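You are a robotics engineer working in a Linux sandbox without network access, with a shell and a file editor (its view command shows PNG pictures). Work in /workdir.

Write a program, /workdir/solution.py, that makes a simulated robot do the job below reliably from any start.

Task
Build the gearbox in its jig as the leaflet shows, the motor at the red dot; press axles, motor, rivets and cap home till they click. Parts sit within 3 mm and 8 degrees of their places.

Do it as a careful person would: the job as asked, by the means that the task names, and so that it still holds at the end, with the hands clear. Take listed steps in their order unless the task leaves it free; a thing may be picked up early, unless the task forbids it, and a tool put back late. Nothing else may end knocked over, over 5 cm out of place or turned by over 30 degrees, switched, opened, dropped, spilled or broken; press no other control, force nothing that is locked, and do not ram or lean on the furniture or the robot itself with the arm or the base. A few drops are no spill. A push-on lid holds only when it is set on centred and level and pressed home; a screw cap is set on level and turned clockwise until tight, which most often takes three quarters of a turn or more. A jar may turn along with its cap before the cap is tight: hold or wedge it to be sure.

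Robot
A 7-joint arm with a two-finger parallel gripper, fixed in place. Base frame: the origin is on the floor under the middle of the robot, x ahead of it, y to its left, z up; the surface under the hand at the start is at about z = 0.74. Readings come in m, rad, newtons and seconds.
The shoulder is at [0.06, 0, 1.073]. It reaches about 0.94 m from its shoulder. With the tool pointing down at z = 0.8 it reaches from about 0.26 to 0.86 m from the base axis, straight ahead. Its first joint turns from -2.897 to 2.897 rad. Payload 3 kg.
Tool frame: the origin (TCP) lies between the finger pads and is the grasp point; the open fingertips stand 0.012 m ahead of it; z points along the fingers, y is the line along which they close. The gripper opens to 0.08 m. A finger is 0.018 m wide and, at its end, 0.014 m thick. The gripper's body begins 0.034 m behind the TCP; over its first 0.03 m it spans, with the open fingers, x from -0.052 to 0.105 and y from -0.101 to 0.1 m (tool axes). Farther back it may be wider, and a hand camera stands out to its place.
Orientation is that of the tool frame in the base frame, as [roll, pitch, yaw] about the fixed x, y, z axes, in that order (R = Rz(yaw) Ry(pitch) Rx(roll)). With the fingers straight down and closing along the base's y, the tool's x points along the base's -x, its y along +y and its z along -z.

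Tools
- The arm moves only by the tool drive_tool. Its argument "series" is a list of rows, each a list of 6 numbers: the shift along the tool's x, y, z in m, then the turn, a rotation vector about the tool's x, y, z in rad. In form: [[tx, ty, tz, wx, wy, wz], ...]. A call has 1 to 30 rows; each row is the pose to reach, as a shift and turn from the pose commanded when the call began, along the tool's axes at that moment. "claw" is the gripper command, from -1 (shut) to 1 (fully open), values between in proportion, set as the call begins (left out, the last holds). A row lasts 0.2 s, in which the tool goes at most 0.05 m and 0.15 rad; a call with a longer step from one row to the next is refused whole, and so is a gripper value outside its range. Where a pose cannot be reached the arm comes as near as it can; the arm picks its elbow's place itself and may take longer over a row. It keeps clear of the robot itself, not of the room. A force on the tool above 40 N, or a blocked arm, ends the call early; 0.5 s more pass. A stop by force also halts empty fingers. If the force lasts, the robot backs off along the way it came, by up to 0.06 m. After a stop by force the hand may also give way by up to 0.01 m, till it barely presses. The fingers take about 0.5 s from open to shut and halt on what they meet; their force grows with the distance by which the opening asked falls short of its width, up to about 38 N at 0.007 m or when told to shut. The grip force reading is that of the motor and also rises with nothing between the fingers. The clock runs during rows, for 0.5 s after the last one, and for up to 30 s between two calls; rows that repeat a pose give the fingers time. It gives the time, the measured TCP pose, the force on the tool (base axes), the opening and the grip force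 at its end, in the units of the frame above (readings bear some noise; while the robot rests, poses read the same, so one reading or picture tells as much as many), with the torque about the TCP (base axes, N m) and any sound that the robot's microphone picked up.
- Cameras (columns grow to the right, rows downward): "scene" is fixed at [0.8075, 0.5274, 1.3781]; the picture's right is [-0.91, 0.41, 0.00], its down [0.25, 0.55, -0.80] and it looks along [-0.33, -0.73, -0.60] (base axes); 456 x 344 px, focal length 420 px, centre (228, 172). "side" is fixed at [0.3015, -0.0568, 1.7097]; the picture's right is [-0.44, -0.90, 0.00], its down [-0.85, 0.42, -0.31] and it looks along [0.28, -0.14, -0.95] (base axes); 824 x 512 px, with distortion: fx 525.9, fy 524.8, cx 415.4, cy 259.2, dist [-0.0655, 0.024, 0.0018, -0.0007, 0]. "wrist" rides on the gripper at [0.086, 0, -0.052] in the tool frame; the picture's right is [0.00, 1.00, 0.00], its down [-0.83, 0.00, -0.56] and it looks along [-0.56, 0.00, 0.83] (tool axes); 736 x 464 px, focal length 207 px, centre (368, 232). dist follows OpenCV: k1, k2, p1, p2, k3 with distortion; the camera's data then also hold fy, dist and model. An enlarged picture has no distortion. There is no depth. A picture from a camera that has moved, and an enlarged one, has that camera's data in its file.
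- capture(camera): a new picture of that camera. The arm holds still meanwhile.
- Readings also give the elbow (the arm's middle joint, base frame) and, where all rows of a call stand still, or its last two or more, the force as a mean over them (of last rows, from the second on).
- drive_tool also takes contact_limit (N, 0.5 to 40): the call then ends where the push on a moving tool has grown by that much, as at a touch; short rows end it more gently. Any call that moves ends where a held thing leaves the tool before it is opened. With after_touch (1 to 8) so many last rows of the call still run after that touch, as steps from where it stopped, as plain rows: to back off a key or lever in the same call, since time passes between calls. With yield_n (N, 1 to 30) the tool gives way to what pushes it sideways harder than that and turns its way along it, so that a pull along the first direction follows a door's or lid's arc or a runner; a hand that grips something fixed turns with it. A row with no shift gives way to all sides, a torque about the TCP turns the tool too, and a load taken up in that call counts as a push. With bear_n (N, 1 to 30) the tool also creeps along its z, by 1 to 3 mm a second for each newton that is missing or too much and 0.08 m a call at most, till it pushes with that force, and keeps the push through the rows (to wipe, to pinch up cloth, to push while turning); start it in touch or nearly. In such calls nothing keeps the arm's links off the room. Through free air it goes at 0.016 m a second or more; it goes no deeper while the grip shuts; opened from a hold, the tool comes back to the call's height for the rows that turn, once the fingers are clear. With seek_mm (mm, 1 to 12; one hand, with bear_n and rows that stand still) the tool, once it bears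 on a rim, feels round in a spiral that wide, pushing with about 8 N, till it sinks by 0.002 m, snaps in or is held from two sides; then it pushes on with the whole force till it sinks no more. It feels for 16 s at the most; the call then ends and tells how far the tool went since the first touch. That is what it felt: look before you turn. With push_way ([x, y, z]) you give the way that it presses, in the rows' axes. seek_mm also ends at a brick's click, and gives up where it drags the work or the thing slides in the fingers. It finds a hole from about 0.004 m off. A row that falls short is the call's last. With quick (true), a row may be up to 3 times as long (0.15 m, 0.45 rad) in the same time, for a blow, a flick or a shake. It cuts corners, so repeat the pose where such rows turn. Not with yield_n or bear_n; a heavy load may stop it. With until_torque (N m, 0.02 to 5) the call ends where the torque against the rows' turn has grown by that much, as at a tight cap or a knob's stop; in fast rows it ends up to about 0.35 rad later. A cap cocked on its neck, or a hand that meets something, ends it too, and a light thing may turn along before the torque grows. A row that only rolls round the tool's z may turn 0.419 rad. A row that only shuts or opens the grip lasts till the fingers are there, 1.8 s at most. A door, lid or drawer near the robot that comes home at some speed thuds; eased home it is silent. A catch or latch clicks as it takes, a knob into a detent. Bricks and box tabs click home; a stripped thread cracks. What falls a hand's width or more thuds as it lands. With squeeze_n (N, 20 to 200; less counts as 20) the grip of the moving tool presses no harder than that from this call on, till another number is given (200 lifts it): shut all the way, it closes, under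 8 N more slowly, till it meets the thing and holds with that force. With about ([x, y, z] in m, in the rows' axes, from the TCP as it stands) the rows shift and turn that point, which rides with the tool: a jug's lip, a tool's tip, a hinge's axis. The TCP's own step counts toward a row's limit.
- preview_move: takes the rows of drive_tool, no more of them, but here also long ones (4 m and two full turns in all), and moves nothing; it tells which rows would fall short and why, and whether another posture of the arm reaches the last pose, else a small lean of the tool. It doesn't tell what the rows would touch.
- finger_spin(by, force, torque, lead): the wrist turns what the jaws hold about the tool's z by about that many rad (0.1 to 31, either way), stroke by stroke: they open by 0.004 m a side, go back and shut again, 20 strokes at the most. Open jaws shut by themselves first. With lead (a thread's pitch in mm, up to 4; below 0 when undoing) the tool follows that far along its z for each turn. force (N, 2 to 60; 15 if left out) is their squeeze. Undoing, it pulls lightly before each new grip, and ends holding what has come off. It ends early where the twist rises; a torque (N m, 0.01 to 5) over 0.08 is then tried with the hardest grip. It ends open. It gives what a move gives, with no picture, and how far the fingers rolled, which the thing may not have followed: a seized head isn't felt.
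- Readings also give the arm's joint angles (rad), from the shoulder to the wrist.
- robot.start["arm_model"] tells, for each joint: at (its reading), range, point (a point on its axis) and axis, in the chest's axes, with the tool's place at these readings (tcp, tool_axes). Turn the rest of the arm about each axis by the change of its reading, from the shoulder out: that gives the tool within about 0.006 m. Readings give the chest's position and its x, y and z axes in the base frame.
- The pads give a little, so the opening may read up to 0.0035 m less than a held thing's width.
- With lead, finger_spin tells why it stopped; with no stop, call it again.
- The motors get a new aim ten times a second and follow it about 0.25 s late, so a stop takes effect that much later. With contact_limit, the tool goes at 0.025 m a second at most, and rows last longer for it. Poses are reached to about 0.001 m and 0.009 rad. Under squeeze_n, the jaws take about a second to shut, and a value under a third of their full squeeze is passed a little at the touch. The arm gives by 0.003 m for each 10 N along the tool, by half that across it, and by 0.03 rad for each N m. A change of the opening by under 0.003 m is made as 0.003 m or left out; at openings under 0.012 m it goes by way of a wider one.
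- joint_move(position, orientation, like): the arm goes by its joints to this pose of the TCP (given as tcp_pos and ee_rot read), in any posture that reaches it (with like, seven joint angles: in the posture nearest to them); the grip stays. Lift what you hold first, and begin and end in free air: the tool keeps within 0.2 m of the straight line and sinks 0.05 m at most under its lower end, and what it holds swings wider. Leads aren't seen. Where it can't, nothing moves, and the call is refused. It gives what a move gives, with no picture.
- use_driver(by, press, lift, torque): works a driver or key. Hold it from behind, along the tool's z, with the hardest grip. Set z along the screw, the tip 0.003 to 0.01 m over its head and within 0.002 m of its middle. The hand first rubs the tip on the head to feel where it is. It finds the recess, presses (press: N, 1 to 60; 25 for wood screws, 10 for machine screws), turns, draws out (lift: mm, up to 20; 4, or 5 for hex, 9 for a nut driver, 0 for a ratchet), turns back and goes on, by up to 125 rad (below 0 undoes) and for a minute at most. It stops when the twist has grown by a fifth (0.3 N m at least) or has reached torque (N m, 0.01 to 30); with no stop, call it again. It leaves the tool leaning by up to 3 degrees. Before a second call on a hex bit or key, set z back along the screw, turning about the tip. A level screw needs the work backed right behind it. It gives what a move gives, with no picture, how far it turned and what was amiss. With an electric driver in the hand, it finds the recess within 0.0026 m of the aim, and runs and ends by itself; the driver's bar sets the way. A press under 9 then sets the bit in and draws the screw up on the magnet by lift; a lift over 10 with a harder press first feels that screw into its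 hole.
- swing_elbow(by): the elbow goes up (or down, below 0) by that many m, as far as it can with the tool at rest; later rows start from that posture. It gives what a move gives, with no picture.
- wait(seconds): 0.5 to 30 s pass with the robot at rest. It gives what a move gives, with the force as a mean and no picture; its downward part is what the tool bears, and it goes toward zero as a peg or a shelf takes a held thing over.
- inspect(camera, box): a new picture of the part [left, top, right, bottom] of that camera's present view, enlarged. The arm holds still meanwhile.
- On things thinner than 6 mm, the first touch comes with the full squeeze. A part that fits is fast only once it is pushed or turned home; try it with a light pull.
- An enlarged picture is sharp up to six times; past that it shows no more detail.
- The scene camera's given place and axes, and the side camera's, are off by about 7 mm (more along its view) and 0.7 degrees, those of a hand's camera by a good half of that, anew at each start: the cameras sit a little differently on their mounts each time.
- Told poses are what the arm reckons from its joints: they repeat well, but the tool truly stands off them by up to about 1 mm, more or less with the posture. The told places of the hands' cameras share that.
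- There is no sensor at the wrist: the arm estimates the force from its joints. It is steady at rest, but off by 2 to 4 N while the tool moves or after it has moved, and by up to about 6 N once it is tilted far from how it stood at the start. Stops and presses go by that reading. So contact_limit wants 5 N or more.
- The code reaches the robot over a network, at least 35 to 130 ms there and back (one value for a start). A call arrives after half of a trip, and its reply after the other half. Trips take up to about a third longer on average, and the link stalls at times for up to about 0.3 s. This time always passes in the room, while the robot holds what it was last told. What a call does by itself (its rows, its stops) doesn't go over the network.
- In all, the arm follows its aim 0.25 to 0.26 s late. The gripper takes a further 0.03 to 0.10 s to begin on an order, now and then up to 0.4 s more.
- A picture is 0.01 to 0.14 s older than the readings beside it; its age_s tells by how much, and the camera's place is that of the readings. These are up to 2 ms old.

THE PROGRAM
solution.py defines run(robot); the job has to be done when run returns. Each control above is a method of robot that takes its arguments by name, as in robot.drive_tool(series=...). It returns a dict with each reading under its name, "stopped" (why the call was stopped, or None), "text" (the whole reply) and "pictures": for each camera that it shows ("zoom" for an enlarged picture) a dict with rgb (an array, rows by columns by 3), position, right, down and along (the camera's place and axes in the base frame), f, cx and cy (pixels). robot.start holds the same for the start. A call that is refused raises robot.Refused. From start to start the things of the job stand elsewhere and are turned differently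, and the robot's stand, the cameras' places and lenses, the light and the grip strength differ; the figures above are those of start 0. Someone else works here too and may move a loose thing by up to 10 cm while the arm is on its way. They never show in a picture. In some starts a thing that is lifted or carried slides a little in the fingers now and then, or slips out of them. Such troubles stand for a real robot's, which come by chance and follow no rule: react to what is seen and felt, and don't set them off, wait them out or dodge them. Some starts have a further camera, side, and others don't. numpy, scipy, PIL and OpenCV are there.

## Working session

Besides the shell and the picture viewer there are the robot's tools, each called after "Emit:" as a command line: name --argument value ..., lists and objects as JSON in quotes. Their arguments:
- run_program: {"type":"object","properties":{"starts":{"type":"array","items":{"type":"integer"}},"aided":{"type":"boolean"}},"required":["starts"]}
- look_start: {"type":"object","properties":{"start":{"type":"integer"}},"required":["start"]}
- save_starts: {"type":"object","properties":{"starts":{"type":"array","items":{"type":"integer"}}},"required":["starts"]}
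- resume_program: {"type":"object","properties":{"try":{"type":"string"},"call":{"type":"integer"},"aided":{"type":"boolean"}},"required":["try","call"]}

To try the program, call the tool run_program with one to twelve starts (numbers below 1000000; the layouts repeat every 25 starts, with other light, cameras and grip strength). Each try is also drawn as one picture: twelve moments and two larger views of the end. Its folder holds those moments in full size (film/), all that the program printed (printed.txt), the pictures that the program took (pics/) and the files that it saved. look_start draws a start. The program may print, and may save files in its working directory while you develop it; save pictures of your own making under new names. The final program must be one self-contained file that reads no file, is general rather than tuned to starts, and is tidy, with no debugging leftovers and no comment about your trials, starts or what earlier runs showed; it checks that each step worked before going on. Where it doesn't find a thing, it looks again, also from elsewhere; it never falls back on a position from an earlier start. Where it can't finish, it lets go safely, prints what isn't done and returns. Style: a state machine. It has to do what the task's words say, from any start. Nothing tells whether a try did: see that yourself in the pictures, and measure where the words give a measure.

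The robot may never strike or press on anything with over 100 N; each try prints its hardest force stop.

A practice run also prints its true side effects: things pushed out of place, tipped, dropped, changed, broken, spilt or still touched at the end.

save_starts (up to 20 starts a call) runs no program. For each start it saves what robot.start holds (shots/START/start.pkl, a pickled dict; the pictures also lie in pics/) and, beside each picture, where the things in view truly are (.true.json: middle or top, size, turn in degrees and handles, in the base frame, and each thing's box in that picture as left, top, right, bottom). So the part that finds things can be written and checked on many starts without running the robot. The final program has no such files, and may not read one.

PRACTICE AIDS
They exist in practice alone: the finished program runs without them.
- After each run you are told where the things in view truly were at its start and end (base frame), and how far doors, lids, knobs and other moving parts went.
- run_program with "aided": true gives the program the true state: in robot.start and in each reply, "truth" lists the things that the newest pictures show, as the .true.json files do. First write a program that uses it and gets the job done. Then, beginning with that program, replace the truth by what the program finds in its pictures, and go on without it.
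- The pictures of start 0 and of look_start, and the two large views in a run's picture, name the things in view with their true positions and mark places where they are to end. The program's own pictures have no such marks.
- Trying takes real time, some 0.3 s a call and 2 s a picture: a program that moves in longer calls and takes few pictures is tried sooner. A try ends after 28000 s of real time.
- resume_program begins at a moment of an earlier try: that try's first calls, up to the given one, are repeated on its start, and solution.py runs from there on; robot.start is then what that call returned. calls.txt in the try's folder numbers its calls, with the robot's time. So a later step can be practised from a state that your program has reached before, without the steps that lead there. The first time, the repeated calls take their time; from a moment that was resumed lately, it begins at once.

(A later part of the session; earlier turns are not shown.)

```bash
cd /workdir && cat src/h_find.py src/i_bench.py
```

```text
# ---------------------------------------------------------------- finding large things

TABLE = 0.74
FIELD = (-560, 360), (-520, 260)        # the part of the bench that is searched, in mm from the board


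def grid(T, xs, ys, cell, z=0.0):
    """Points over a rectangle that is given in mm in the frame T."""
    x, y = np.meshgrid(np.arange(*xs, cell), np.arange(*ys, cell))
    return apply(T, np.dstack([x, y, 0 * x + z]) * MM)


def shares(views, masks, points):
    """In what share of the views that show them the points lie in the masks."""
    total, count = 0.0, 0.01
    for view, mask in zip(views, masks):
        pixels = view.project(points)
        shown = view.holds(pixels)
        total, count = total + shown * sample(mask.astype(np.float32), pixels), count + shown
    return (total / count).astype(np.float32)


def best_rectangle(inside, around, halves, cell, step):
    """Where a rectangle best fills one map and is framed by another: score, row and column, angle."""
    reach = int((math.hypot(*halves) + 30) / cell)
    x, y = np.meshgrid(*[np.arange(-reach, reach + 1) * cell] * 2)
    best = (-np.inf,)
    for angle in np.arange(0, 180, step) * DEG:
        outside = np.maximum(np.abs(x * math.cos(angle) + y * math.sin(angle)) - halves[0],
                             np.abs(y * math.cos(angle) - x * math.sin(angle)) - halves[1])
        score = sum(cv2.filter2D(values, -1, (kernel / kernel.sum()).astype(np.float32), borderType=cv2.BORDER_CONSTANT)
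                    for values, kernel in ((inside, outside < 0), (around, (outside > 0) & (outside < 20))))
        best = max(best, (float(score.max()), np.unravel_index(score.argmax(), score.shape), angle))
    return best


def spot_board(views, frame, xs, ys, cell, step):
    """The beige board on its green mat, with its y pointing away from the robot: a score up to 2 and a pose."""
    points = grid(frame, xs, ys, cell, 4)
    colours = [chroma(view.rgb) for view in views]
    beige = shares(views, [(r > -0.03) & (r < 0.3) & (b > -0.5) & (b < -0.12) & (v > 60) for r, b, v in colours], points)
    mat = shares(views, [(r < -0.45) & (b > -0.35) & (b < 0.15) for r, b, _ in colours], points)
    score, index, angle = best_rectangle(1.2 * beige, 0.8 * (mat - beige), (155, 85), cell, step)
    x, y, _ = points[index]
    angle += heading(frame)
    return score, flat_pose(x, y, TABLE, angle + math.pi * (np.cross(direction(angle), (x, y, 0))[2] < 0))


def spot_slab(kind, views, board, others):
    """The jig, the case or the plate: the share of its edges that were met, and its pose."""
    level, rise = {JIG: (8, 0), CASE: (8, 0), PLATE: (12, 9)}[kind]
    points = grid(board, *FIELD, 3, level)
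    inside = shares(views, [evidence(view, kind.shape.colours[0], others) > 0 for view in views], points)
    _, index, angle = best_rectangle(inside, -inside, kind.shape.corners.max(0)[:2] / MM, 3, 4)
    fits = []
    for turn in (0, math.pi):
        T = flat_pose(*points[index][:2], board[2, 3] + rise * MM, heading(board) + angle + turn)
        T, _ = fit_pose(views, kind, T, (6, 6, 6, 0.01, 0.01, 5), (4, 2.5, 1.5))
        lean = 0.01 if kind is JIG else 3
        T, met = fit_pose(views, kind, T, (2, 2, 2, lean, lean, 2), (1.5, 1, 0.6, 0.4))
        dot = shares(views, [view.mask("red") for view in views], at(T, *RED_DOT)[None, None]).item() if kind is JIG else 0
        fits.append((met + dot, met, T))
    return max(fits, key=lambda fit: fit[0])[1:]


class Clutter:
    """How high everything stands that is not of the kit: the wall, the leaflet, jars and other jigs."""
    CELL = 4

    def __init__(self, views, board, things, least):
        """What is narrower than least (mm) and not known is left out: it may be a part."""
        self.board = board
        points = grid(board, *FIELD, self.CELL)
        y = apply(inv(board), points)[..., 1] / MM
        blocks = [block for thing in things for block in thing.blocks]
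        mats = [cv2.medianBlur(view.mask("mat"), 3) for view in views]
        ground = [mat + view.covered(blocks, 4) > 0 for mat, view in zip(mats, views)]
        blocked = cv2.morphologyEx(np.uint8(shares(views, ground, points) < 0.15), cv2.MORPH_OPEN, disc(2))
        blocked *= cv2.dilate(cv2.morphologyEx(blocked, cv2.MORPH_OPEN, disc(least / self.CELL / 2)), disc(6))
        heights = blocked * 120.0
        for z in range(114, 0, -6):
            heights[(blocked > 0) & (shares(views, ground, points + EZ * z * MM) > 0.15)] = z
        broad = cv2.dilate(cv2.morphologyEx(blocked, cv2.MORPH_OPEN, disc(11)), disc(6)) * blocked
        leaning = np.cumsum(broad * (y > -100), axis=0) * self.CELL / math.tan(LEAFLET_LEAN)
        heights = np.where(broad, np.where(y > 85, np.minimum(leaning + 4, 400), 20), heights)
        outline = np.zeros_like(blocked)
        fill_hull(outline, np.argwhere(cv2.erode(np.uint8(shares(views, mats, points) > 0.6), disc(2)))[:, ::-1])
        nearest = ndimage.distance_transform_edt(1 - outline, return_distances=False, return_indices=True)
        rows, columns = np.indices(outline.shape) - nearest
        heights[(blocked > 0) & (columns > 0.5 * np.abs(rows))] = 400
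        self.heights = (heights * MM).astype(np.float32)

    def cells(self, points):
        return (apply(inv(self.board), points)[..., :2] / MM - (FIELD[0][0], FIELD[1][0])) / self.CELL

    def at(self, points):
        cells = self.cells(points).astype(np.float32)
        return cv2.remap(self.heights, cells[..., 0], cells[..., 1], cv2.INTER_NEAREST, borderMode=cv2.BORDER_REPLICATE)

    def mark(self, view):
        """Tells a view which of its pixels show clutter, where no part is to be looked for."""
        pixels = np.dstack(np.meshgrid(*[np.arange(1.5, size, 4) for size in view.size]))
        hit = sum(self.at(view.on_level(pixels, self.board[2, 3] + z)) > z for z in np.arange(0, 50, 8) * MM)
        view.aside = cv2.resize(cv2.dilate(np.uint8(hit), disc(2)), view.size, interpolation=cv2.INTER_NEAREST) > 0
        return view


# ---------------------------------------------------------------- finding small parts

PATCH = 96


def evidence(view, colours, others, centre=None):
    """1 where a view shows the colours and -1 where not; 0 where other things explain either."""
    alike, before = [], []
    for thing in others:
        for block, shown in zip(thing.blocks, thing.kind.shape.colours):
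            if set(shown) & set(colours):
                alike.append(block)
            if centre is not None and block[:, 2].max() > centre[2] - 3 * MM and \
                    np.linalg.norm((block - view.eye)[:, :2], axis=1).min() < distance(centre[:2], view.eye[:2]):
                before.append(block)
    hand = [apply(T, block) for shape, T in view.hand if shape is FINGER for block in shape.blocks]
    mask = view.mask(*colours)
    return mask * ~(view.covered(alike + hand, 2) | view.aside) - (1 - mask) * ~view.covered(before + hand)


class Patch:
    """A small square of a view round a place, in which poses of a part are scored by its colours and edges."""

    def __init__(self, view, kind, centre, reach, others):
        self.view, self.kind, self.centre = view, kind, centre
        self.cell = (2 * (kind.radius + reach) + 6 * MM) / PATCH
        self.scale = (centre - view.eye) @ view.pose[:3, 2] / (view.f * self.cell)
        self.origin = view.project(centre) - PATCH / 2 / self.scale
        self.paints = sorted(set(kind.shape.colours))
        layers = []
        for colours in self.paints:
            shown = self.cut(evidence(view, colours, others, centre))
            layers += [shown, np.maximum(shown, 0)]
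        level = np.log(self.cut(view.light, cv2.BORDER_REPLICATE) + 0.004)
        dx, dy = (cv2.Sobel(level, -1, *order) / 8 for order in ((1, 0), (0, 1)))
        power = (dx ** 2 + dy ** 2).sum(2)
        weight = 1 / (power + 0.002 + 4 * np.percentile(power, 30))
        layers += [cv2.GaussianBlur(part.sum(2) * weight, (0, 0), 0.8) for part in (dx ** 2 - dy ** 2, 2 * dx * dy)]
        self.layers = np.array(layers, np.float32)
        self.spectra = fft.rfft2(self.layers)

    def cut(self, image, border=cv2.BORDER_CONSTANT):
        if self.scale < 0.7:
            image = cv2.blur(image, (2 * int(0.5 / self.scale) + 1,) * 2)
        warp = np.column_stack([np.eye(2), -self.origin]) * self.scale
        return cv2.warpAffine(image, warp, (PATCH, PATCH), borderMode=border)

    def pixels(self, points):
        return (self.view.project(points) - self.origin) * self.scale

    def kernels(self, T):
        shape = self.kind.shape
        drawn = np.zeros((PATCH, PATCH), np.uint8)
        blocks = [(apply(T, block), colours) for block, colours in zip(shape.blocks, shape.colours)]
        for block, colours in sorted(blocks, key=lambda b: -distance(b[0].mean(0), self.view.eye)):
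            fill_hull(drawn, self.pixels(block), 1 + self.paints.index(colours))
        weights = np.array([(drawn == i + 1).sum() for i in range(len(self.paints))]) ** 0.5
        kernels = []
        for i, weight in enumerate(weights):
            inside = (drawn == i + 1).astype(np.uint8)
            rim = cv2.dilate(inside, disc(3 * MM / self.cell)) - inside
            share = weight / max(weights.sum(), 1)
            kernels += [inside * share / max(inside.sum(), 1), rim * -0.8 * share / max(rim.sum(), 1)]
        _, pixels, normals = seen_edges(self.view, shape, T, hand=False)
        cells = np.round((pixels - self.origin) * self.scale).astype(int).clip(0, PATCH - 1) @ (1, PATCH)
        for part in (normals[:, 0] ** 2 - normals[:, 1] ** 2, 2 * normals[:, 0] * normals[:, 1]):
            kernels.append(np.bincount(cells, part, PATCH ** 2).reshape(PATCH, PATCH) / (len(cells) + 1))
        return np.array(kernels, np.float32)

    def colour_score(self, T):
        return float((self.kernels(T) * self.layers)[:-2].sum())

    def shifts(self, points):
        """For places of the part's middle, the indices into what scores() gives."""
        return np.round(self.pixels(points) - PATCH / 2).astype(int) % PATCH @ (1, PATCH)

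    def scores(self, T):
        return fft.irfft2((self.spectra * fft.rfft2(self.kernels(T)).conj()).sum(0), (PATCH, PATCH)).ravel()


def attitudes(kind, leaning):
    """Turns in which a part may rest, each with a penalty for being unusual."""
    for tilt in np.arange(0, 91 if kind.flips or kind.shelf and not leaning else 181, 22.5 if leaning else 90):
        count = max(round((24 if tilt == 90 else 16) * math.sin(tilt * DEG)), 1 if kind.round else 12)
        rolls = (0, 60, 120) if leaning and not kind.round and 0 < tilt < 180 else (0,)
        for turn, roll in itertools.product(np.arange(count) * 2 * math.pi / count, rolls):
            if turn < math.pi or not (kind.flips and tilt == 90):
                yield rot(EZ * turn) @ rot(EY * tilt * DEG) @ rot(EZ * roll * DEG), 0.04 * ((tilt % 90 != 0) + (roll != 0) + (tilt > 100))


def about_middle(kind, middle, R):
    return pose(middle - R[:, 2] * kind.height / 2 * MM, R)


def identify(kind, centre, views, others, floor, expected=None, close=True):
    """How a small part rests near a place: a score up to 1, and its pose."""
    reach = (12 if close else 8) * MM + 0.4 * kind.radius
    others = [thing for thing in others if thing.kind.length or thing.kind is BOARD or thing.kind is JIG
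              or distance(thing.middle, centre) < 0.1]
    patches = [Patch(view, kind, centre, reach, others) for view in views]
    steps = np.arange(-reach, reach, patches[0].cell * 1.5)
    places = centre + np.stack(np.meshgrid(steps, steps, steps), -1).reshape(-1, 3)
    places = places[np.linalg.norm(places - centre, axis=1) < reach]
    shifts = [patch.shifts(places) for patch in patches]
    guesses = []
    for R, penalty in attitudes(kind, close):
        T = about_middle(kind, centre, R)
        score = sum(patch.scores(T)[index] for patch, index in zip(patches, shifts)) / len(patches) - penalty
        score -= places[:, 2] < centre[2] + floor - apply(T, kind.shape.corners)[:, 2].min() - 3 * MM
        guesses.append((score.max(), about_middle(kind, places[score.argmax()], R)))
    guesses.sort(key=lambda guess: -guess[0])
    if not close:
        return guesses[0][0] / 1.6, guesses[0][1]
    starts = [] if expected is None else [expected]
    for _, T in guesses:
        if len(starts) < 5 and all(angle_between(T[:3, 2], other[:3, 2]) > 25 * DEG or other is expected for other in starts):
            starts.append(T)
    solids = [thing.solid for thing in others]
    fits = []
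    for T in starts:
        T, met = fit_pose(views, kind, T, (2, 2, 2, 12, 12, 12), (1.2, 0.8, 0.5, 0.35, 0.25), solids)
        fits.append((0.6 * met + 0.4 * np.mean([patch.colour_score(T) for patch in patches]), T))
    return max(fits, key=lambda fit: fit[0])


def likely_places(kind, views, board, others, levels, count):
    """The places where the views agree best on a part's colours."""
    colours = kind.shape.colours[0]
    masks = [evidence(view, colours, others) > 0 for view in views]
    size = {AXLE: 1.5, GEAR: 12, OUTPUT: 12}.get(kind, 0.3 * min(kind.width, kind.height))
    maps = []
    for z in levels:
        share = shares(views, masks, grid(board, *FIELD, 1.5, z))
        score = cv2.GaussianBlur(share ** 2, (0, 0), size / 1.5) - 0.8 * cv2.GaussianBlur(share, (0, 0), kind.radius / MM)
        if kind is MOTOR:
            brass = shares(views, [evidence(view, kind.shape.colours[-1], others) > 0 for view in views], grid(board, *FIELD, 1.5, z))
            score = np.maximum(score, cv2.GaussianBlur(brass ** 2, (0, 0), 1.5) - cv2.GaussianBlur(brass, (0, 0), 8))
        maps.append(score)
    best, level = np.max(maps, 0), np.argmax(maps, 0)
    for _ in range(count):
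        row, column = np.unravel_index(best.argmax(), best.shape)
        if best[row, column] < 0.08:
            return
        yield at(board, FIELD[0][0] + 1.5 * column, FIELD[1][0] + 1.5 * row, levels[level[row, column]])
        cv2.circle(best, (int(column), int(row)), round(kind.radius / MM / 1.5) + 1, 0, -1)


def nearest_views(views, point, count):
    shown = [view for view in views if view.holds(view.project(point), 15)]
    return sorted(shown, key=lambda view: distance(view.eye, point))[:count]


def find_parts(kind, count, views, board, others, levels, doubted):
    """Up to so many parts of a small kind, from views of the whole field; doubted places count for less."""
    found = []
    for place in likely_places(kind, views, board, others, levels, 2 * count + 5):
        near = nearest_views(views, place, 3)
        if near:
            score, T = identify(kind, place, near, others, board[2, 3], close=False)
            part = Thing(kind, T)
            doubts = (len(near) < 2) + sum(distance(part.middle, other) < kind.radius + 4 * MM for other in doubted)
            covered = any(other.kind.width and other.hides(part.middle[None], part.middle + EZ)[0] for other in others)
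            if score > 0.15 and not covered:
                found.append((score * 0.55 ** doubts, part))
    chosen = []
    for _, part in sorted(found, key=lambda entry: -entry[0]):
        if all(distance(part.middle, other.middle) > 1.1 * kind.radius for other in chosen):
            chosen.append(part)
    return chosen[:count]


# ---------------------------------------------------------------- the leaflet's steps and the bench

@dataclass(eq=False)
class Step:
    kind: Kind
    seat: tuple             # in mm in the case; for the case, in the jig
    entry: float            # the part is guided over so many mm above its seat
    lifts: tuple = (0,)     # the heights above its seat at which it may be let go
    clicks: bool = False


AXLE_TOP = 36.5
STEPS = [
    Step(CASE, (0, 0, 8), 6),
    *(Step(AXLE, (x, 0, 4.5), top - 4.5, clicks=True) for x, top in zip(AXLE_X, BOSS_TOPS)),
    *(Step(kind, (x, 0, top), AXLE_TOP - top, (0, 3, 6)) for kind, x, top in zip([GEAR] * 3 + [OUTPUT], AXLE_X, BOSS_TOPS)),
    Step(MOTOR, (MOTOR_X, 0, 8), 10, (0, 2, 4, 6), clicks=True),
    *(Step(kind, (x, 0, top + 7.5), AXLE_TOP - top - 7.5, (0, 3)) for kind, x, top in zip(SLEEVES, AXLE_X, BOSS_TOPS)),
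    Step(PLATE, (0, 0, 34), 21),
    *(Step(RIVET, (x, y, 28), 9, (0, 2, 4), clicks=True) for x, y in POSTS),
    Step(ROLLER, (AXLE_X[3], 0, 37), 18, (0, 3, 6)),
    Step(CAP, (AXLE_X[3], 0, 49), 6, (0, 2), clicks=True)]

# What holds a part upright on the board: the places, the height of the part's underside, the guided depth.
HOLDERS = {AXLE: (AXLE_CUPS, 6, 11), RIVET: (RIVET_CUPS, 9, 9), MOTOR: ([MOTOR_RING], 10, 7)}
HALF_TURN = pose(R=rot(EZ * math.pi))


@dataclass(eq=False)
class Goal:
    """A place to bring a part to, with all the poses in which it may be let go there."""
    name: str
    seat: np.ndarray
    entry: float
    poses: np.ndarray
    costs: np.ndarray


def alike_poses(kind, T, count=24):
    """The poses that a part cannot be told apart in."""
    turns = list(spins(np.zeros(3), count if kind.round else 2 if kind is MOTOR else 1))
    flips = [np.eye(4), pose(EZ * kind.height * MM, rot(EX * math.pi))][:1 + kind.flips]
    return [T @ turn @ flip for flip in flips for turn in turns]


def guided_goal(name, kind, seat, entry, lifts, cost):
    rows = [(moved(T, EZ * lift * MM), cost + 0.2 * lift) for lift in lifts for T in alike_poses(kind, seat)]
    return Goal(name, seat, entry * MM, *map(np.array, zip(*rows)))


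class Bench:
    """What is known of where everything is."""

    def __init__(self, joints, board, jig):
        self.joints, self.board, self.jig = joints, board, jig
        self.fixtures = [board, jig]
        self.loose = []
        self.built = []
        self.clutter = None

    @property
    def floor(self):
        return self.board.pose[2, 3]

    def things(self, but=None):
        return [thing for thing in self.fixtures + self.built + self.loose if thing is not but]

    def seat(self, step):
        return (self.jig if step.kind is CASE else self.built[0]).pose @ pose(np.array(step.seat) * MM)

    def shift_case(self, T):
        change = T @ inv(self.built[0].pose)
        for part in self.built:
            part.pose = change @ part.pose

    def on_jig(self):
        return [part for part in self.loose if not part.kind.length and
                (np.abs(apply(inv(self.jig.pose), part.middle)[:2]) < np.array([76, 42]) * MM + part.kind.radius / 2).all()]

    def relief(self, things, centre, half, cell, margins):
        origin = centre[:2] - half * MM
        points = grid(flat_pose(*origin, 0, 0), (0, 2 * half), (0, 2 * half), cell)
        heights = np.zeros(points.shape[:2], np.float32)
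        for block in sorted((block for thing in things for block in thing.blocks), key=lambda b: b[:, 2].max()):
            fill_hull(heights, (block[:, :2] - origin) / (cell * MM), float(block[:, 2].max()))
        return Relief(np.maximum(heights, self.clutter.at(points) + np.float32(self.floor)), origin, cell * MM, margins)

    def overview(self, but=None):
        return self.relief(self.things(but), at(self.board.pose, -100, -130), 640, 4, (6, 14))

    def site(self, centre, part, lying_there=True):
        near = self.relief(self.things(part), centre, 50 + part.kind.radius / MM, 0.5, (0.6, 1.5, 3))
        return Site(self.joints, near, self.overview(None if lying_there else part))

    def free_spot(self, part=None):
        """An open place on the mat that the arm reaches with ease, away from where a part lies now."""
        relief = self.overview()
        heights = relief.maps[0]
        room = cv2.distanceTransform(np.uint8(heights < self.floor + MM), cv2.DIST_L2, 5) * relief.cell
        points = np.dstack([*np.meshgrid(*[o + np.arange(len(heights)) * relief.cell for o in relief.origin]), 0 * heights + self.floor])
        reach = np.linalg.norm((points - self.joints.shoulder)[..., :2], axis=2)
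        wanted = 0.085 + (part.kind.radius if part else 0) / 2
        score = np.minimum(room, wanted) - np.maximum(np.abs(reach - 0.52) - 0.06, 0)
        score -= 0.03 * np.linalg.norm(points - self.jig.pose[:3, 3], axis=2)
        return points[np.unravel_index(score.argmax(), score.shape)]

    def open_goal(self, name, part, turns, costs, lifts=(0.5,)):
        """Poses on a free spot, for some turns of the part."""
        spot, rows = self.free_spot(part), []
        for (R, cost), lift in itertools.product(zip(turns, costs), lifts):
            T = about_middle(part.kind, spot, R)
            rise = self.floor + lift * MM - apply(T, part.kind.shape.corners)[:, 2].min()
            rows.append((moved(T, EZ * rise), cost + 0.15 * lift))
        return Goal(name, pose(spot), 0.0, *map(np.array, zip(*rows)))

    def goals(self, part, step, used):
        """Where a part may go next, best first: its seat, or a place from which that is easier to reach."""
        kind, tilt = part.kind, tilt_of(part.pose)
        lying = 40 * DEG < tilt < 140 * DEG
        turns = [rot(EZ * angle * DEG) for angle in range(0, 360, 15)]
        if step:
            yield guided_goal("seat", kind, self.seat(step), step.entry, step.lifts, 0.0)
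        if kind in HOLDERS:
            places, height, entry = HOLDERS[kind]
            seats = [self.board.pose @ pose(np.r_[place, height] * MM) for place in places]
            seats = [T for T in seats if all(distance(other.middle[:2], T[:2, 3]) > 0.012 + other.kind.radius / 2
                                             for other in self.loose if not other.kind.length)]
            for T in sorted(seats, key=lambda T: distance(T[:3, 3], self.jig.pose[:3, 3]))[:2]:
                goal = guided_goal("holder", kind, T, entry, (0, 2, 4), 3.0 + 3 * used["holder"])
                if kind is MOTOR:
                    goal = guided_goal("holder", replace(kind, name="any way round"), T, entry, (0, 2), goal.costs.min())
                yield goal
        else:
            upright = [T[:3, :3] for T in alike_poses(kind, np.eye(4))] if kind.round else turns
            yield self.open_goal("upright", part, upright, [3.0 + 3 * used["upright"]] * len(upright), (0.5, 3))
        if not kind.length and (lying or tilt > 140 * DEG or kind is MOTOR):
            outward = direction(self.joints.bearing(self.free_spot(part)))
            flat = [turn @ rot(EY * math.pi / 2) @ rot(EZ * roll) for turn in turns for roll in (0, math.pi)]
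            costs = [5.0 + 3 * used["lying"] + 3 * abs(R[:, 2] @ outward) for R in flat]
            yield self.open_goal("lying", part, flat, costs, (0.5, 4, 8))

    def plan(self, part, step, used):
        """The next move for a part, or None where the hand has no room to take it."""
        site = self.site(part.middle, part)
        ways, best = [grasps for grasps in ways_to_take(part.kind, part.pose, site) if grasps], None
        for goal in self.goals(part, step, used) if ways else ():
            if not best or goal.costs.min() + min(grasps[0].cost for grasps in ways) < best.cost:
                best = cheapest_move(ways, goal, self.site(goal.seat[:3, 3], part, False), best)
        if not best or best.cost > 12:
            ways += rough_ways(part.kind, part.pose, site)
            turns = [rot(EZ * angle * DEG) @ part.pose[:3, :3] for angle in range(0, 360, 15)]
            goal = self.open_goal("aside", part, turns, [9.0 + 3 * used["aside"]] * len(turns), (1.5,))
            best = cheapest_move(ways, goal, self.site(goal.seat[:3, 3], part, False), best)
        return best

    def look_poses(self, part, eyes, avoid):
        """Two poses of the tool, turned alike, from which the camera sees a part well."""
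        centre, scale = part.middle, 1.6 if part.kind.length else 1.0
        bearing = self.joints.bearing(centre)
        pairs, costs = [], []
        for yaw, lean, (x, z, cost) in itertools.product(np.arange(12) * 30 * DEG + bearing, (0, 15, 30), LOOKS):
            R = tool_axes(yaw, direction(bearing - math.pi / 2) * lean * DEG)
            pairs.append([pose(centre - R @ (x, 45 * side, z) * MM * scale, R) for side in SIDES])
            costs.append(cost + sum(max(0.0, 1.2 - distance(eyes.camera(pairs[-1][0])[:3, 3], old) / 0.1) for old in avoid))
        pairs = np.array(pairs)
        costs = costs + Site(self.joints, None, self.overview()).rate(pairs, finger_points(0, 80), aloft=True).mean(1)
        points = apply(part.pose, part.kind.shape.corners[::3]) * 0.8 + centre * 0.2
        others = [thing for thing in self.things(part) if distance(thing.middle, centre) < thing.kind.radius + 0.05]
        best = np.argsort(costs)[:40]
        for i in best:
            for T in pairs[i]:
                eye = eyes.camera(T)[:3, 3]
                costs[i] += 2 * np.mean(sum(thing.hides(points, eye) for thing in others) > 0)
        i = min(best, key=lambda i: costs[i])
        return list(pairs[i]) if np.isfinite(costs[i]) else []


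# Where a part may lie in the tool's x and z (mm) to be looked at, and what each choice costs.
LOOKS = ((45, 75, 0.1), (10, 80, 0.0), (-35, 85, 0.6), (-80, 110, 1.5))
```

```bash
cd /workdir && cat src/j_job.py
```

```text
# ---------------------------------------------------------------- the job

class State(Enum):
    SURVEY = auto()
    SEARCH = auto()
    CHOOSE = auto()
    LOCATE = auto()
    PLAN = auto()
    PICK = auto()
    CARRY = auto()
    INSERT = auto()
    RELEASE = auto()
    PRESS = auto()
    CHECK = auto()
    FINISH = auto()
    DONE = auto()


STATIONS = ((-280, -400), (-280, -250), (-280, -100), (-100, -100), (80, -100), (80, -250), (-100, -250),
            (80, -400), (-100, -400))
MOST_LOOKS = 24         # for one step of the leaflet
MOST_SEARCHES = 6


class Job:
    """The state machine. Each state is the method of its name and returns the state that follows."""

    def __init__(self, robot):
        self.robot = robot
        self.arm = Arm(robot)
        self.eyes = Eyes(robot, self.arm)
        self.bench = None
        self.part = None        # the part that is being worked on
        self.aside = False      # whether that part is only in the way
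        self.move = None
        self.held = None        # the part's pose in the tool while it is held
        self.grip = 0.0         # the opening on it
        self.begin_step()

    def run(self):
        state = State.SURVEY
        while state is not State.DONE:
            state = self.enter(state)

    def enter(self, state):
        return getattr(self, state.name.lower())()

    def begin_step(self):
        self.tries = Counter()
        self.doubted = []
        self.looked_from = []
        self.clicked = False

    @property
    def step(self):
        return STEPS[len(self.bench.built)]

    # ------------------------------------------------------------ moving and looking

    def travel(self, T, gap=None):
        """Goes up, over and down to a pose by the shortest way that has room. Tells whether it arrived."""
        arm, bench = self.arm, self.bench
        relief = bench.overview(self.part if self.held is not None else None)
        load = [BODY, finger_points(0, max(arm.gap, gap or 0) / MM)]
        if self.held is not None:
            load.append(apply(self.held, self.part.kind.shape.corners))
        load = np.vstack(load)

        def routes():
            if min(arm.aim[2, 3], T[2, 3]) > bench.floor + 0.065:
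                yield [T]
            for hubs, height in itertools.product(((), (0,), (1,), (0, 1)), (0.09, 0.13, 0.2, 0.28)):
                ends = [moved(P, EZ * max(0.0, bench.floor + height - P[2, 3])) for P in (arm.aim, T)]
                middle = [pose(bench.free_spot() + EZ * height, ends[i][:3, :3]) for i in hubs]
                yield [ends[0], *middle, ends[1], T]

        best = (np.inf,)
        for route in routes():
            poses = np.array(arm.path(route, 0.015))
            tight, wide = relief.room(carried(poses, load))
            risk = 8 * (wide < 8 * MM).sum() + 200 * (tight < 0).sum() + 200 * (arm.joints.solve(poses)[1] < 0.03).sum()
            best = min(best, (risk + len(poses), route), key=lambda entry: entry[0])
            if risk == 0:
                break
        return not arm.move(*best[1], rest=2, gap=gap)

    def rise(self, height):
        return self.arm.move(moved(self.arm.aim, EZ * height), speed=0.012, rest=1)

    def photo(self, points, margin):
        return self.bench.clutter.mark(self.eyes.look(points, margin))

    def scan(self, board, round_):
        """Pictures of the whole field; each round takes them from other places."""
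        dx, dy, yaw = ((0, 0, 0), (-60, 50, 25), (-30, -30, -25))[round_ % 3]
        R = tool_axes(heading(board) + (90 + yaw) * DEG)
        views = []
        for x, y in STATIONS:
            place = at(board, x + dx, y + dy, 200) - R[:, 0] * 0.087
            excess = distance(place[:2], self.arm.joints.shoulder[:2]) - 0.76
            T = pose(place - max(excess, 0.0) * direction(self.arm.joints.bearing(place)), R)
            if self.bench:
                self.travel(T)
            else:
                self.arm.move(T, rest=2)
            views.append(self.eyes.look_down())
        return views

    def take_stock(self, views, levels):
        """Finds the loose parts and the clutter in pictures of the whole field."""
        bench, board = self.bench, self.bench.board.pose
        wanted = Counter(step.kind for step in STEPS[len(bench.built):])
        bench.loose = [part for part in bench.loose if part.kind is AXLE]
        for kind in filter(wanted.get, (CASE, PLATE)):
            met, T = spot_slab(kind, views, board, bench.things())
            if met > 0.35:
                bench.loose.append(Thing(kind, T))
        if len(bench.fixtures) < 3:
            bench.fixtures += [Thing(REST, flat_pose(*part.pose[:2, 3], bench.floor, heading(part.pose)))
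                               for part in bench.loose if part.kind is PLATE]
        for least, kinds in ((80, (OUTPUT, GEAR, MOTOR, ROLLER)), (26, (CAP, *SLEEVES, RIVET, AXLE))):
            bench.clutter = Clutter(views, board, bench.things(), least)
            for view in views:
                bench.clutter.mark(view)
            for kind in kinds:
                missing = wanted[kind] - sum(part.kind is kind for part in bench.loose)
                doubted = [place for other, place in self.doubted if other is kind]
                if missing > 0:
                    bench.loose += find_parts(kind, missing, views, board, bench.things(), levels, doubted)
        bench.clutter = Clutter(views, board, bench.things(), 16)

    def refit_frame(self, view):
        """Corrects the pose of the case, or before that is built of the jig, from one picture."""
        bench = self.bench
        frame = bench.built[0] if bench.built else bench.jig
        others = [thing.solid for thing in bench.built[1:] + [self.part]]
        T, met = fit_pose([view], frame.kind, frame.pose, (1.5, 1.5, 1.5, 0.2, 0.2, 0.7), (1.5, 1, 0.6, 0.4, 0.25), others)
        if met > 0.35 and bench.built:
            bench.shift_case(T)
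        elif met > 0.35:
            frame.pose = T
        return met

    def offset_from_seat(self):
        """The part's distance from its seat sideways and upward (mm), and its turn from it (degrees)."""
        kind, seat = self.part.kind, self.bench.seat(self.step)
        shift = (self.part.middle - at(seat, z=kind.height / 2)) / MM
        turn = min(angle_between(T[:3, 2], self.part.pose[:3, 2]) if kind.round else
                   np.linalg.norm(rotvec(inv(T) @ self.part.pose)) for T in alike_poses(kind, seat, 1))
        return math.hypot(*shift[:2]), shift[2], turn / DEG

    def judge(self):
        """Decides from the part's measured pose what it needs next."""
        if self.aside or self.part.kind is not self.step.kind:
            return State.PLAN
        across, above, turn = self.offset_from_seat()
        if across > 2.5 or turn > 10 or above > self.step.entry - 0.5:
            return State.PLAN
        home = above < 1.0 and turn < 5
        if home and (self.clicked or not self.step.clicks or self.tries["press"] >= 2):
            self.part.pose = self.bench.seat(self.step) if self.bench.built else self.part.pose
            self.bench.loose.remove(self.part)
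            self.bench.built.append(self.part)
            self.begin_step()
            return State.CHOOSE
        if self.tries["press"] >= 2:
            self.tries["press"] = 0
            return State.PLAN
        return State.PRESS

    def lost(self):
        return self.arm.gap < max(0.7 * MM, self.grip - 3 * MM)

    # ------------------------------------------------------------ the states

    def survey(self):
        """Finds the bench and how the camera sits on the hand, then every part."""
        arm, eyes = self.arm, self.eyes
        views = [View(picture) for picture in self.robot.start["pictures"].values()]
        for turn in (0, -50, 100, -150, 200):
            if turn:
                centre = pose(arm.joints.shoulder)
                arm.move(centre @ flat_pose(0, 0, 0, turn * DEG) @ inv(centre) @ arm.aim, rest=1)
                views = [View(self.robot.capture(camera=name)["pictures"][name]) for name in ("wrist", "scene")]
            score, rough = max((spot_board([view], flat_pose(0, 0, TABLE, 0), (-1000, 1000), (-1000, 1000), 10, 5)
                                for view in views), key=lambda found: found[0])
            if score > 1.1:
                break
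        else:
            return State.FINISH
        views = self.scan(rough, self.tries["survey"])
        fingers = []
        for gap in (0.016, 0.07):
            arm.move(pose(at(rough, -150, -330, 90), arm.aim[:3, :3]), gap=gap, rest=3)
            fingers.append(eyes.look_at_fingers())
        eyes.fit_place(fingers)
        for view in views:
            eyes.correct(view)
        _, rough = spot_board(views, rough, (-260, 260), (-200, 200), 3, 2)
        board = Thing(BOARD, fit_pose(views, BOARD, rough, (5, 5, 3, 0.01, 0.01, 2), (4, 2.5, 1.5))[0])
        met = eyes.fit_turn(views, [board], (2, 1.2, 0.8, 0.5))
        eyes.balance(views, board)
        jig_met, T = spot_slab(JIG, views, board.pose, [board])
        if min(met, jig_met) < 0.45:
            self.tries["survey"] += 1
            return State.SURVEY if self.tries["survey"] < 3 else State.FINISH
        jig = Thing(JIG, T)
        eyes.fit_place(fingers)
        eyes.fit_turn(views, [board, jig], (1, 0.6, 0.4, 0.3))
        self.bench = Bench(arm.joints, board, jig)
        self.bench.loose = [Thing(AXLE, board.pose @ pose(np.r_[place, HOLDERS[AXLE][1]] * MM)) for place in AXLE_CUPS]
        self.take_stock(views, (5, 11, 17, 25))
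        return State.CHOOSE

    def search(self):
        """Looks over the whole field again."""
        self.tries["search"] += 1
        if self.tries["search"] > MOST_SEARCHES:
            return State.FINISH
        self.take_stock(self.scan(self.bench.board.pose, self.tries["search"] - 1), (2, 7, 12, 18, 25, 33, 41, 50))
        return State.CHOOSE

    def choose(self):
        """Takes the next part of the leaflet in turn, after whatever lies on the jig."""
        bench = self.bench
        if len(bench.built) == len(STEPS):
            return State.FINISH
        in_the_way = [] if bench.built else bench.on_jig()
        parts = in_the_way or [part for part in bench.loose if part.kind is self.step.kind]
        if not parts:
            return State.SEARCH
        self.part = min(parts, key=lambda part: self.tries[part] + distance(part.middle, bench.seat(self.step)[:3, 3]))
        self.aside = bool(in_the_way)
        return State.LOCATE

    def locate(self):
        """Measures the part's pose from two sides."""
        bench, part = self.bench, self.part
        self.tries["look"] += 1
        if self.tries["look"] > MOST_LOOKS:
            return State.FINISH
        views = []
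        for T in sorted(bench.look_poses(part, self.eyes, self.looked_from), key=lambda T: distance(T, self.arm.aim)):
            self.travel(T)
            views.append(self.photo(part.middle, 1.3 * part.kind.radius + 0.01))
        score, others = 0.0, bench.things(part)
        if views and part.kind.length:
            solids = [thing.solid for thing in others]
            T, _ = fit_pose(views, part.kind, part.pose, (5, 5, 3, 1, 1, 4), (4, 2.5, 1.5), solids)
            T, score = fit_pose(views, part.kind, T, (2, 2, 2, 3, 3, 2), (1.5, 1, 0.6, 0.4, 0.25), solids)
        elif views:
            score, T = identify(part.kind, part.middle, views, others, bench.floor, part.pose)
        if score < 0.4:
            self.looked_from += [view.eye for view in views]
            self.doubted.append((part.kind, part.middle))
            bench.loose.remove(part)
            return State.SEARCH
        part.pose = T
        return self.judge()

    def plan(self):
        """Chooses a grasp and where to bring the part with it."""
        bench, part = self.bench, self.part
        self.move = bench.plan(part, None if self.aside else self.step, self.tries)
        if self.move:
            return State.PICK
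        self.tries[part] += 1
        near = [other for other in bench.loose if other is not part and self.tries[other] < self.tries[part]
                and distance(other.middle, part.middle) < other.kind.radius + part.kind.radius + 0.03]
        if not near:
            return State.CHOOSE
        self.part, self.aside = min(near, key=lambda other: distance(other.middle, part.middle)), True
        return State.LOCATE

    def pick(self):
        """Checks the part's place from just above it, goes down gently and takes it."""
        arm, part, move = self.arm, self.part, self.move
        kind = part.kind
        clear = max(25 * MM, apply(move.part, kind.shape.corners)[:, 2].max() + 25 * MM - move.tool[2, 3])
        if not self.travel(moved(move.tool, EZ * clear), (move.width + OPENING) * MM):
            self.tries[part] += 1
            return State.SEARCH
        view = self.photo(apply(move.part, kind.shape.corners), 5 * MM)
        T, met = fit_pose([view], kind, move.part, (0.6, 0.6, 0.15, 0.3, 0.3, 1), (0.8, 0.5, 0.35, 0.25),
                          [thing.solid for thing in self.bench.things(part)])
        if met < 0.3 or distance(T[:3, 3], move.part[:3, 3]) > 2 * MM:
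            return State.LOCATE
        tool = T @ inv(move.part) @ move.tool
        arm.move(moved(tool, EZ * (clear - 10 * MM)), speed=0.01)
        if arm.creep(tool, step=2 * MM) and arm.pose[2, 3] - tool[2, 3] > 1.5 * MM:
            self.rise(clear)
            self.tries[part] += 1
            return State.LOCATE
        arm.drive([arm.aim], gap=0.0)
        self.held = moved(inv(tool) @ T, (inv(arm.pose) @ tool)[:3, 3] * (1, 0, 1))
        self.grip = arm.gap
        if self.lost() or not move.rough and abs(arm.gap / MM - move.width + 0.7) > 2.5:
            self.tries[part] += 1
            self.held = None
            arm.grip((move.width + OPENING) * MM)
            self.rise(clear)
            return State.LOCATE
        self.tries[move.goal.name] += 1
        self.rise(35 * MM)
        return State.CARRY

    def carry(self):
        """Brings the part above its goal and measures both there."""
        arm, bench, part, move = self.arm, self.bench, self.part, self.move
        goal = move.goal
        top = max(goal.seat[2, 3] + goal.entry - move.spot[2, 3], 0.0) if goal.entry else 0.0
        if not self.lost():
            self.travel(moved(move.spot, EZ * (top + 10 * MM)) @ inv(self.held))
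        if self.lost():
            self.held = None
            bench.loose.remove(part)
            return State.SEARCH
        part.pose = arm.pose @ self.held
        if not goal.entry:
            return State.INSERT
        before = goal.seat
        if goal.name == "seat":
            frame = bench.built[0] if bench.built else bench.jig
            self.refit_frame(self.photo(apply(frame.pose, frame.kind.shape.corners), 3 * MM))
            goal.seat = bench.seat(self.step)
        view = self.photo(apply(part.pose, part.kind.shape.corners), 6 * MM)
        T, met = fit_pose([view], part.kind, view.tool @ self.held, (0.4, 0.4, 0.2, 1.5, 1.5, 1.5), (0.8, 0.5, 0.35, 0.25, 0.15))
        if met > 0.3:
            self.held = inv(view.tool) @ T
        move.spot = goal.seat @ inv(before) @ move.spot
        return State.INSERT

    def insert(self):
        """Lowers the part gently into its goal, feeling for the hole where it meets a rim."""
        arm, move, goal = self.arm, self.move, self.move.goal
        tool = move.spot @ inv(self.held)
        lift = move.spot[2, 3] - goal.seat[2, 3] if goal.entry else 0.0
        arm.sounds.clear()
        arm.move(moved(tool, EZ * (goal.entry - lift + 3 * MM)), speed=0.004, rest=1)
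        for attempt in range(4):
            touched = arm.creep(tool, 7, 1.2 * MM)
            short = arm.pose[2, 3] - tool[2, 3]
            snug = goal.name == "seat" and self.step.clicks and short + lift < goal.entry - 2.5 * MM
            if not touched or short < 1.0 * MM or snug or not goal.entry or attempt == 3:
                break
            arm.drive([arm.aim] * 3, bear_n=9, seek_mm=2 + attempt, push_way=(-arm.aim[2, :3]).tolist())
            tool = moved(arm.aim, EZ * min(tool[2, 3] - arm.aim[2, 3], 0.0))
        return State.RELEASE

    def release(self):
        """Opens a little and backs off upward."""
        arm, part, goal = self.arm, self.part, self.move.goal
        part.pose = arm.pose @ self.held
        arm.grip(self.move.width * MM + (OPENING - 2) * MM)
        self.held = None
        self.rise(max(25 * MM, apply(part.pose, part.kind.shape.corners)[:, 2].max() + 25 * MM - arm.aim[2, 3]))
        if goal.name != "seat":
            if goal.entry:
                part.pose = moved(part.pose, goal.seat[:3, 3] - self.move.spot[:3, 3])
            return State.CHOOSE if self.aside else State.LOCATE
        self.clicked = "snap" in " ".join(arm.sounds)
        return State.CHECK

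    def press(self):
        """Presses on the part's top with the shut fingers, till it clicks if it is made to."""
        arm, bench, part, step = self.arm, self.bench, self.part, self.step
        self.tries["press"] += 1
        seat = bench.seat(step)
        top = at(seat, z=4 if part.kind is CASE else part.kind.height)
        tools = np.array([pose(top + 12 * MM * EZ + R @ (x, y, 0) * MM, R) for x, y in press_offsets(part.kind)
                          for R in (tool_axes(yaw * DEG, direction(arm.joints.bearing(top) - math.pi / 2) * 0) for yaw in range(0, 360, 15))])
        tool = tools[bench.site(top, part).rate(tools, finger_points(0, 0)).argmin()]
        high = max(self.offset_from_seat()[1], 0) * MM
        self.travel(moved(tool, EZ * (high + 20 * MM)), 0.0)
        arm.sounds.clear()
        arm.move(moved(tool, EZ * (high + 5 * MM)), speed=0.006)
        arm.creep(moved(tool, -2 * MM * EZ), 6)
        for force in ((20, 30) if step.clicks else (8,)):
            if not arm.sounds:
                arm.drive([arm.aim] * 8, bear_n=force)
        self.clicked = self.clicked or "snap" in " ".join(arm.sounds)
        part.pose = moved(part.pose, EZ * min(0.0, -high))
        self.rise(30 * MM)
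        return State.CHECK

    def check(self):
        """Looks whether the part sits where the leaflet shows it."""
        bench, part = self.bench, self.part
        kind, seat = part.kind, bench.seat(self.step)
        view = self.photo(apply(seat, kind.shape.corners), 8 * MM)
        solids = [thing.solid for thing in bench.things(part)]
        spread = (0.6, 0.6, 1, 0.5, 0.5, 0.5) if kind.length else (0.15, 0.15, 2, 1, 1, 1)
        above = np.clip(self.offset_from_seat()[1], 0, self.step.entry) * MM
        T, met = max((fit_pose([view], kind, moved(seat, EZ * lift), spread, (1, 0.6, 0.4, 0.25), solids)
                      for lift in {0.0, above}), key=lambda fit: fit[1])
        if met < 0.4:
            return State.LOCATE
        part.pose = T
        return self.judge()

    def finish(self):
        """Takes the hand clear and tells what is not done."""
        done = len(self.bench.built) if self.bench else 0
        if self.bench:
            self.travel(pose(self.bench.free_spot() + 0.22 * EZ, tool_axes(yaw_and_lean(self.arm.aim)[0])))
        if done < len(STEPS):
            print("Not built in:", ", ".join(step.kind.name for step in STEPS[done:]))
        else:
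            print("The gearbox is built.")
        return State.DONE


def press_offsets(kind):
    return [(0, 4)] if kind is AXLE else [(0, 0)]


def run(robot):
    Job(robot).run()
```

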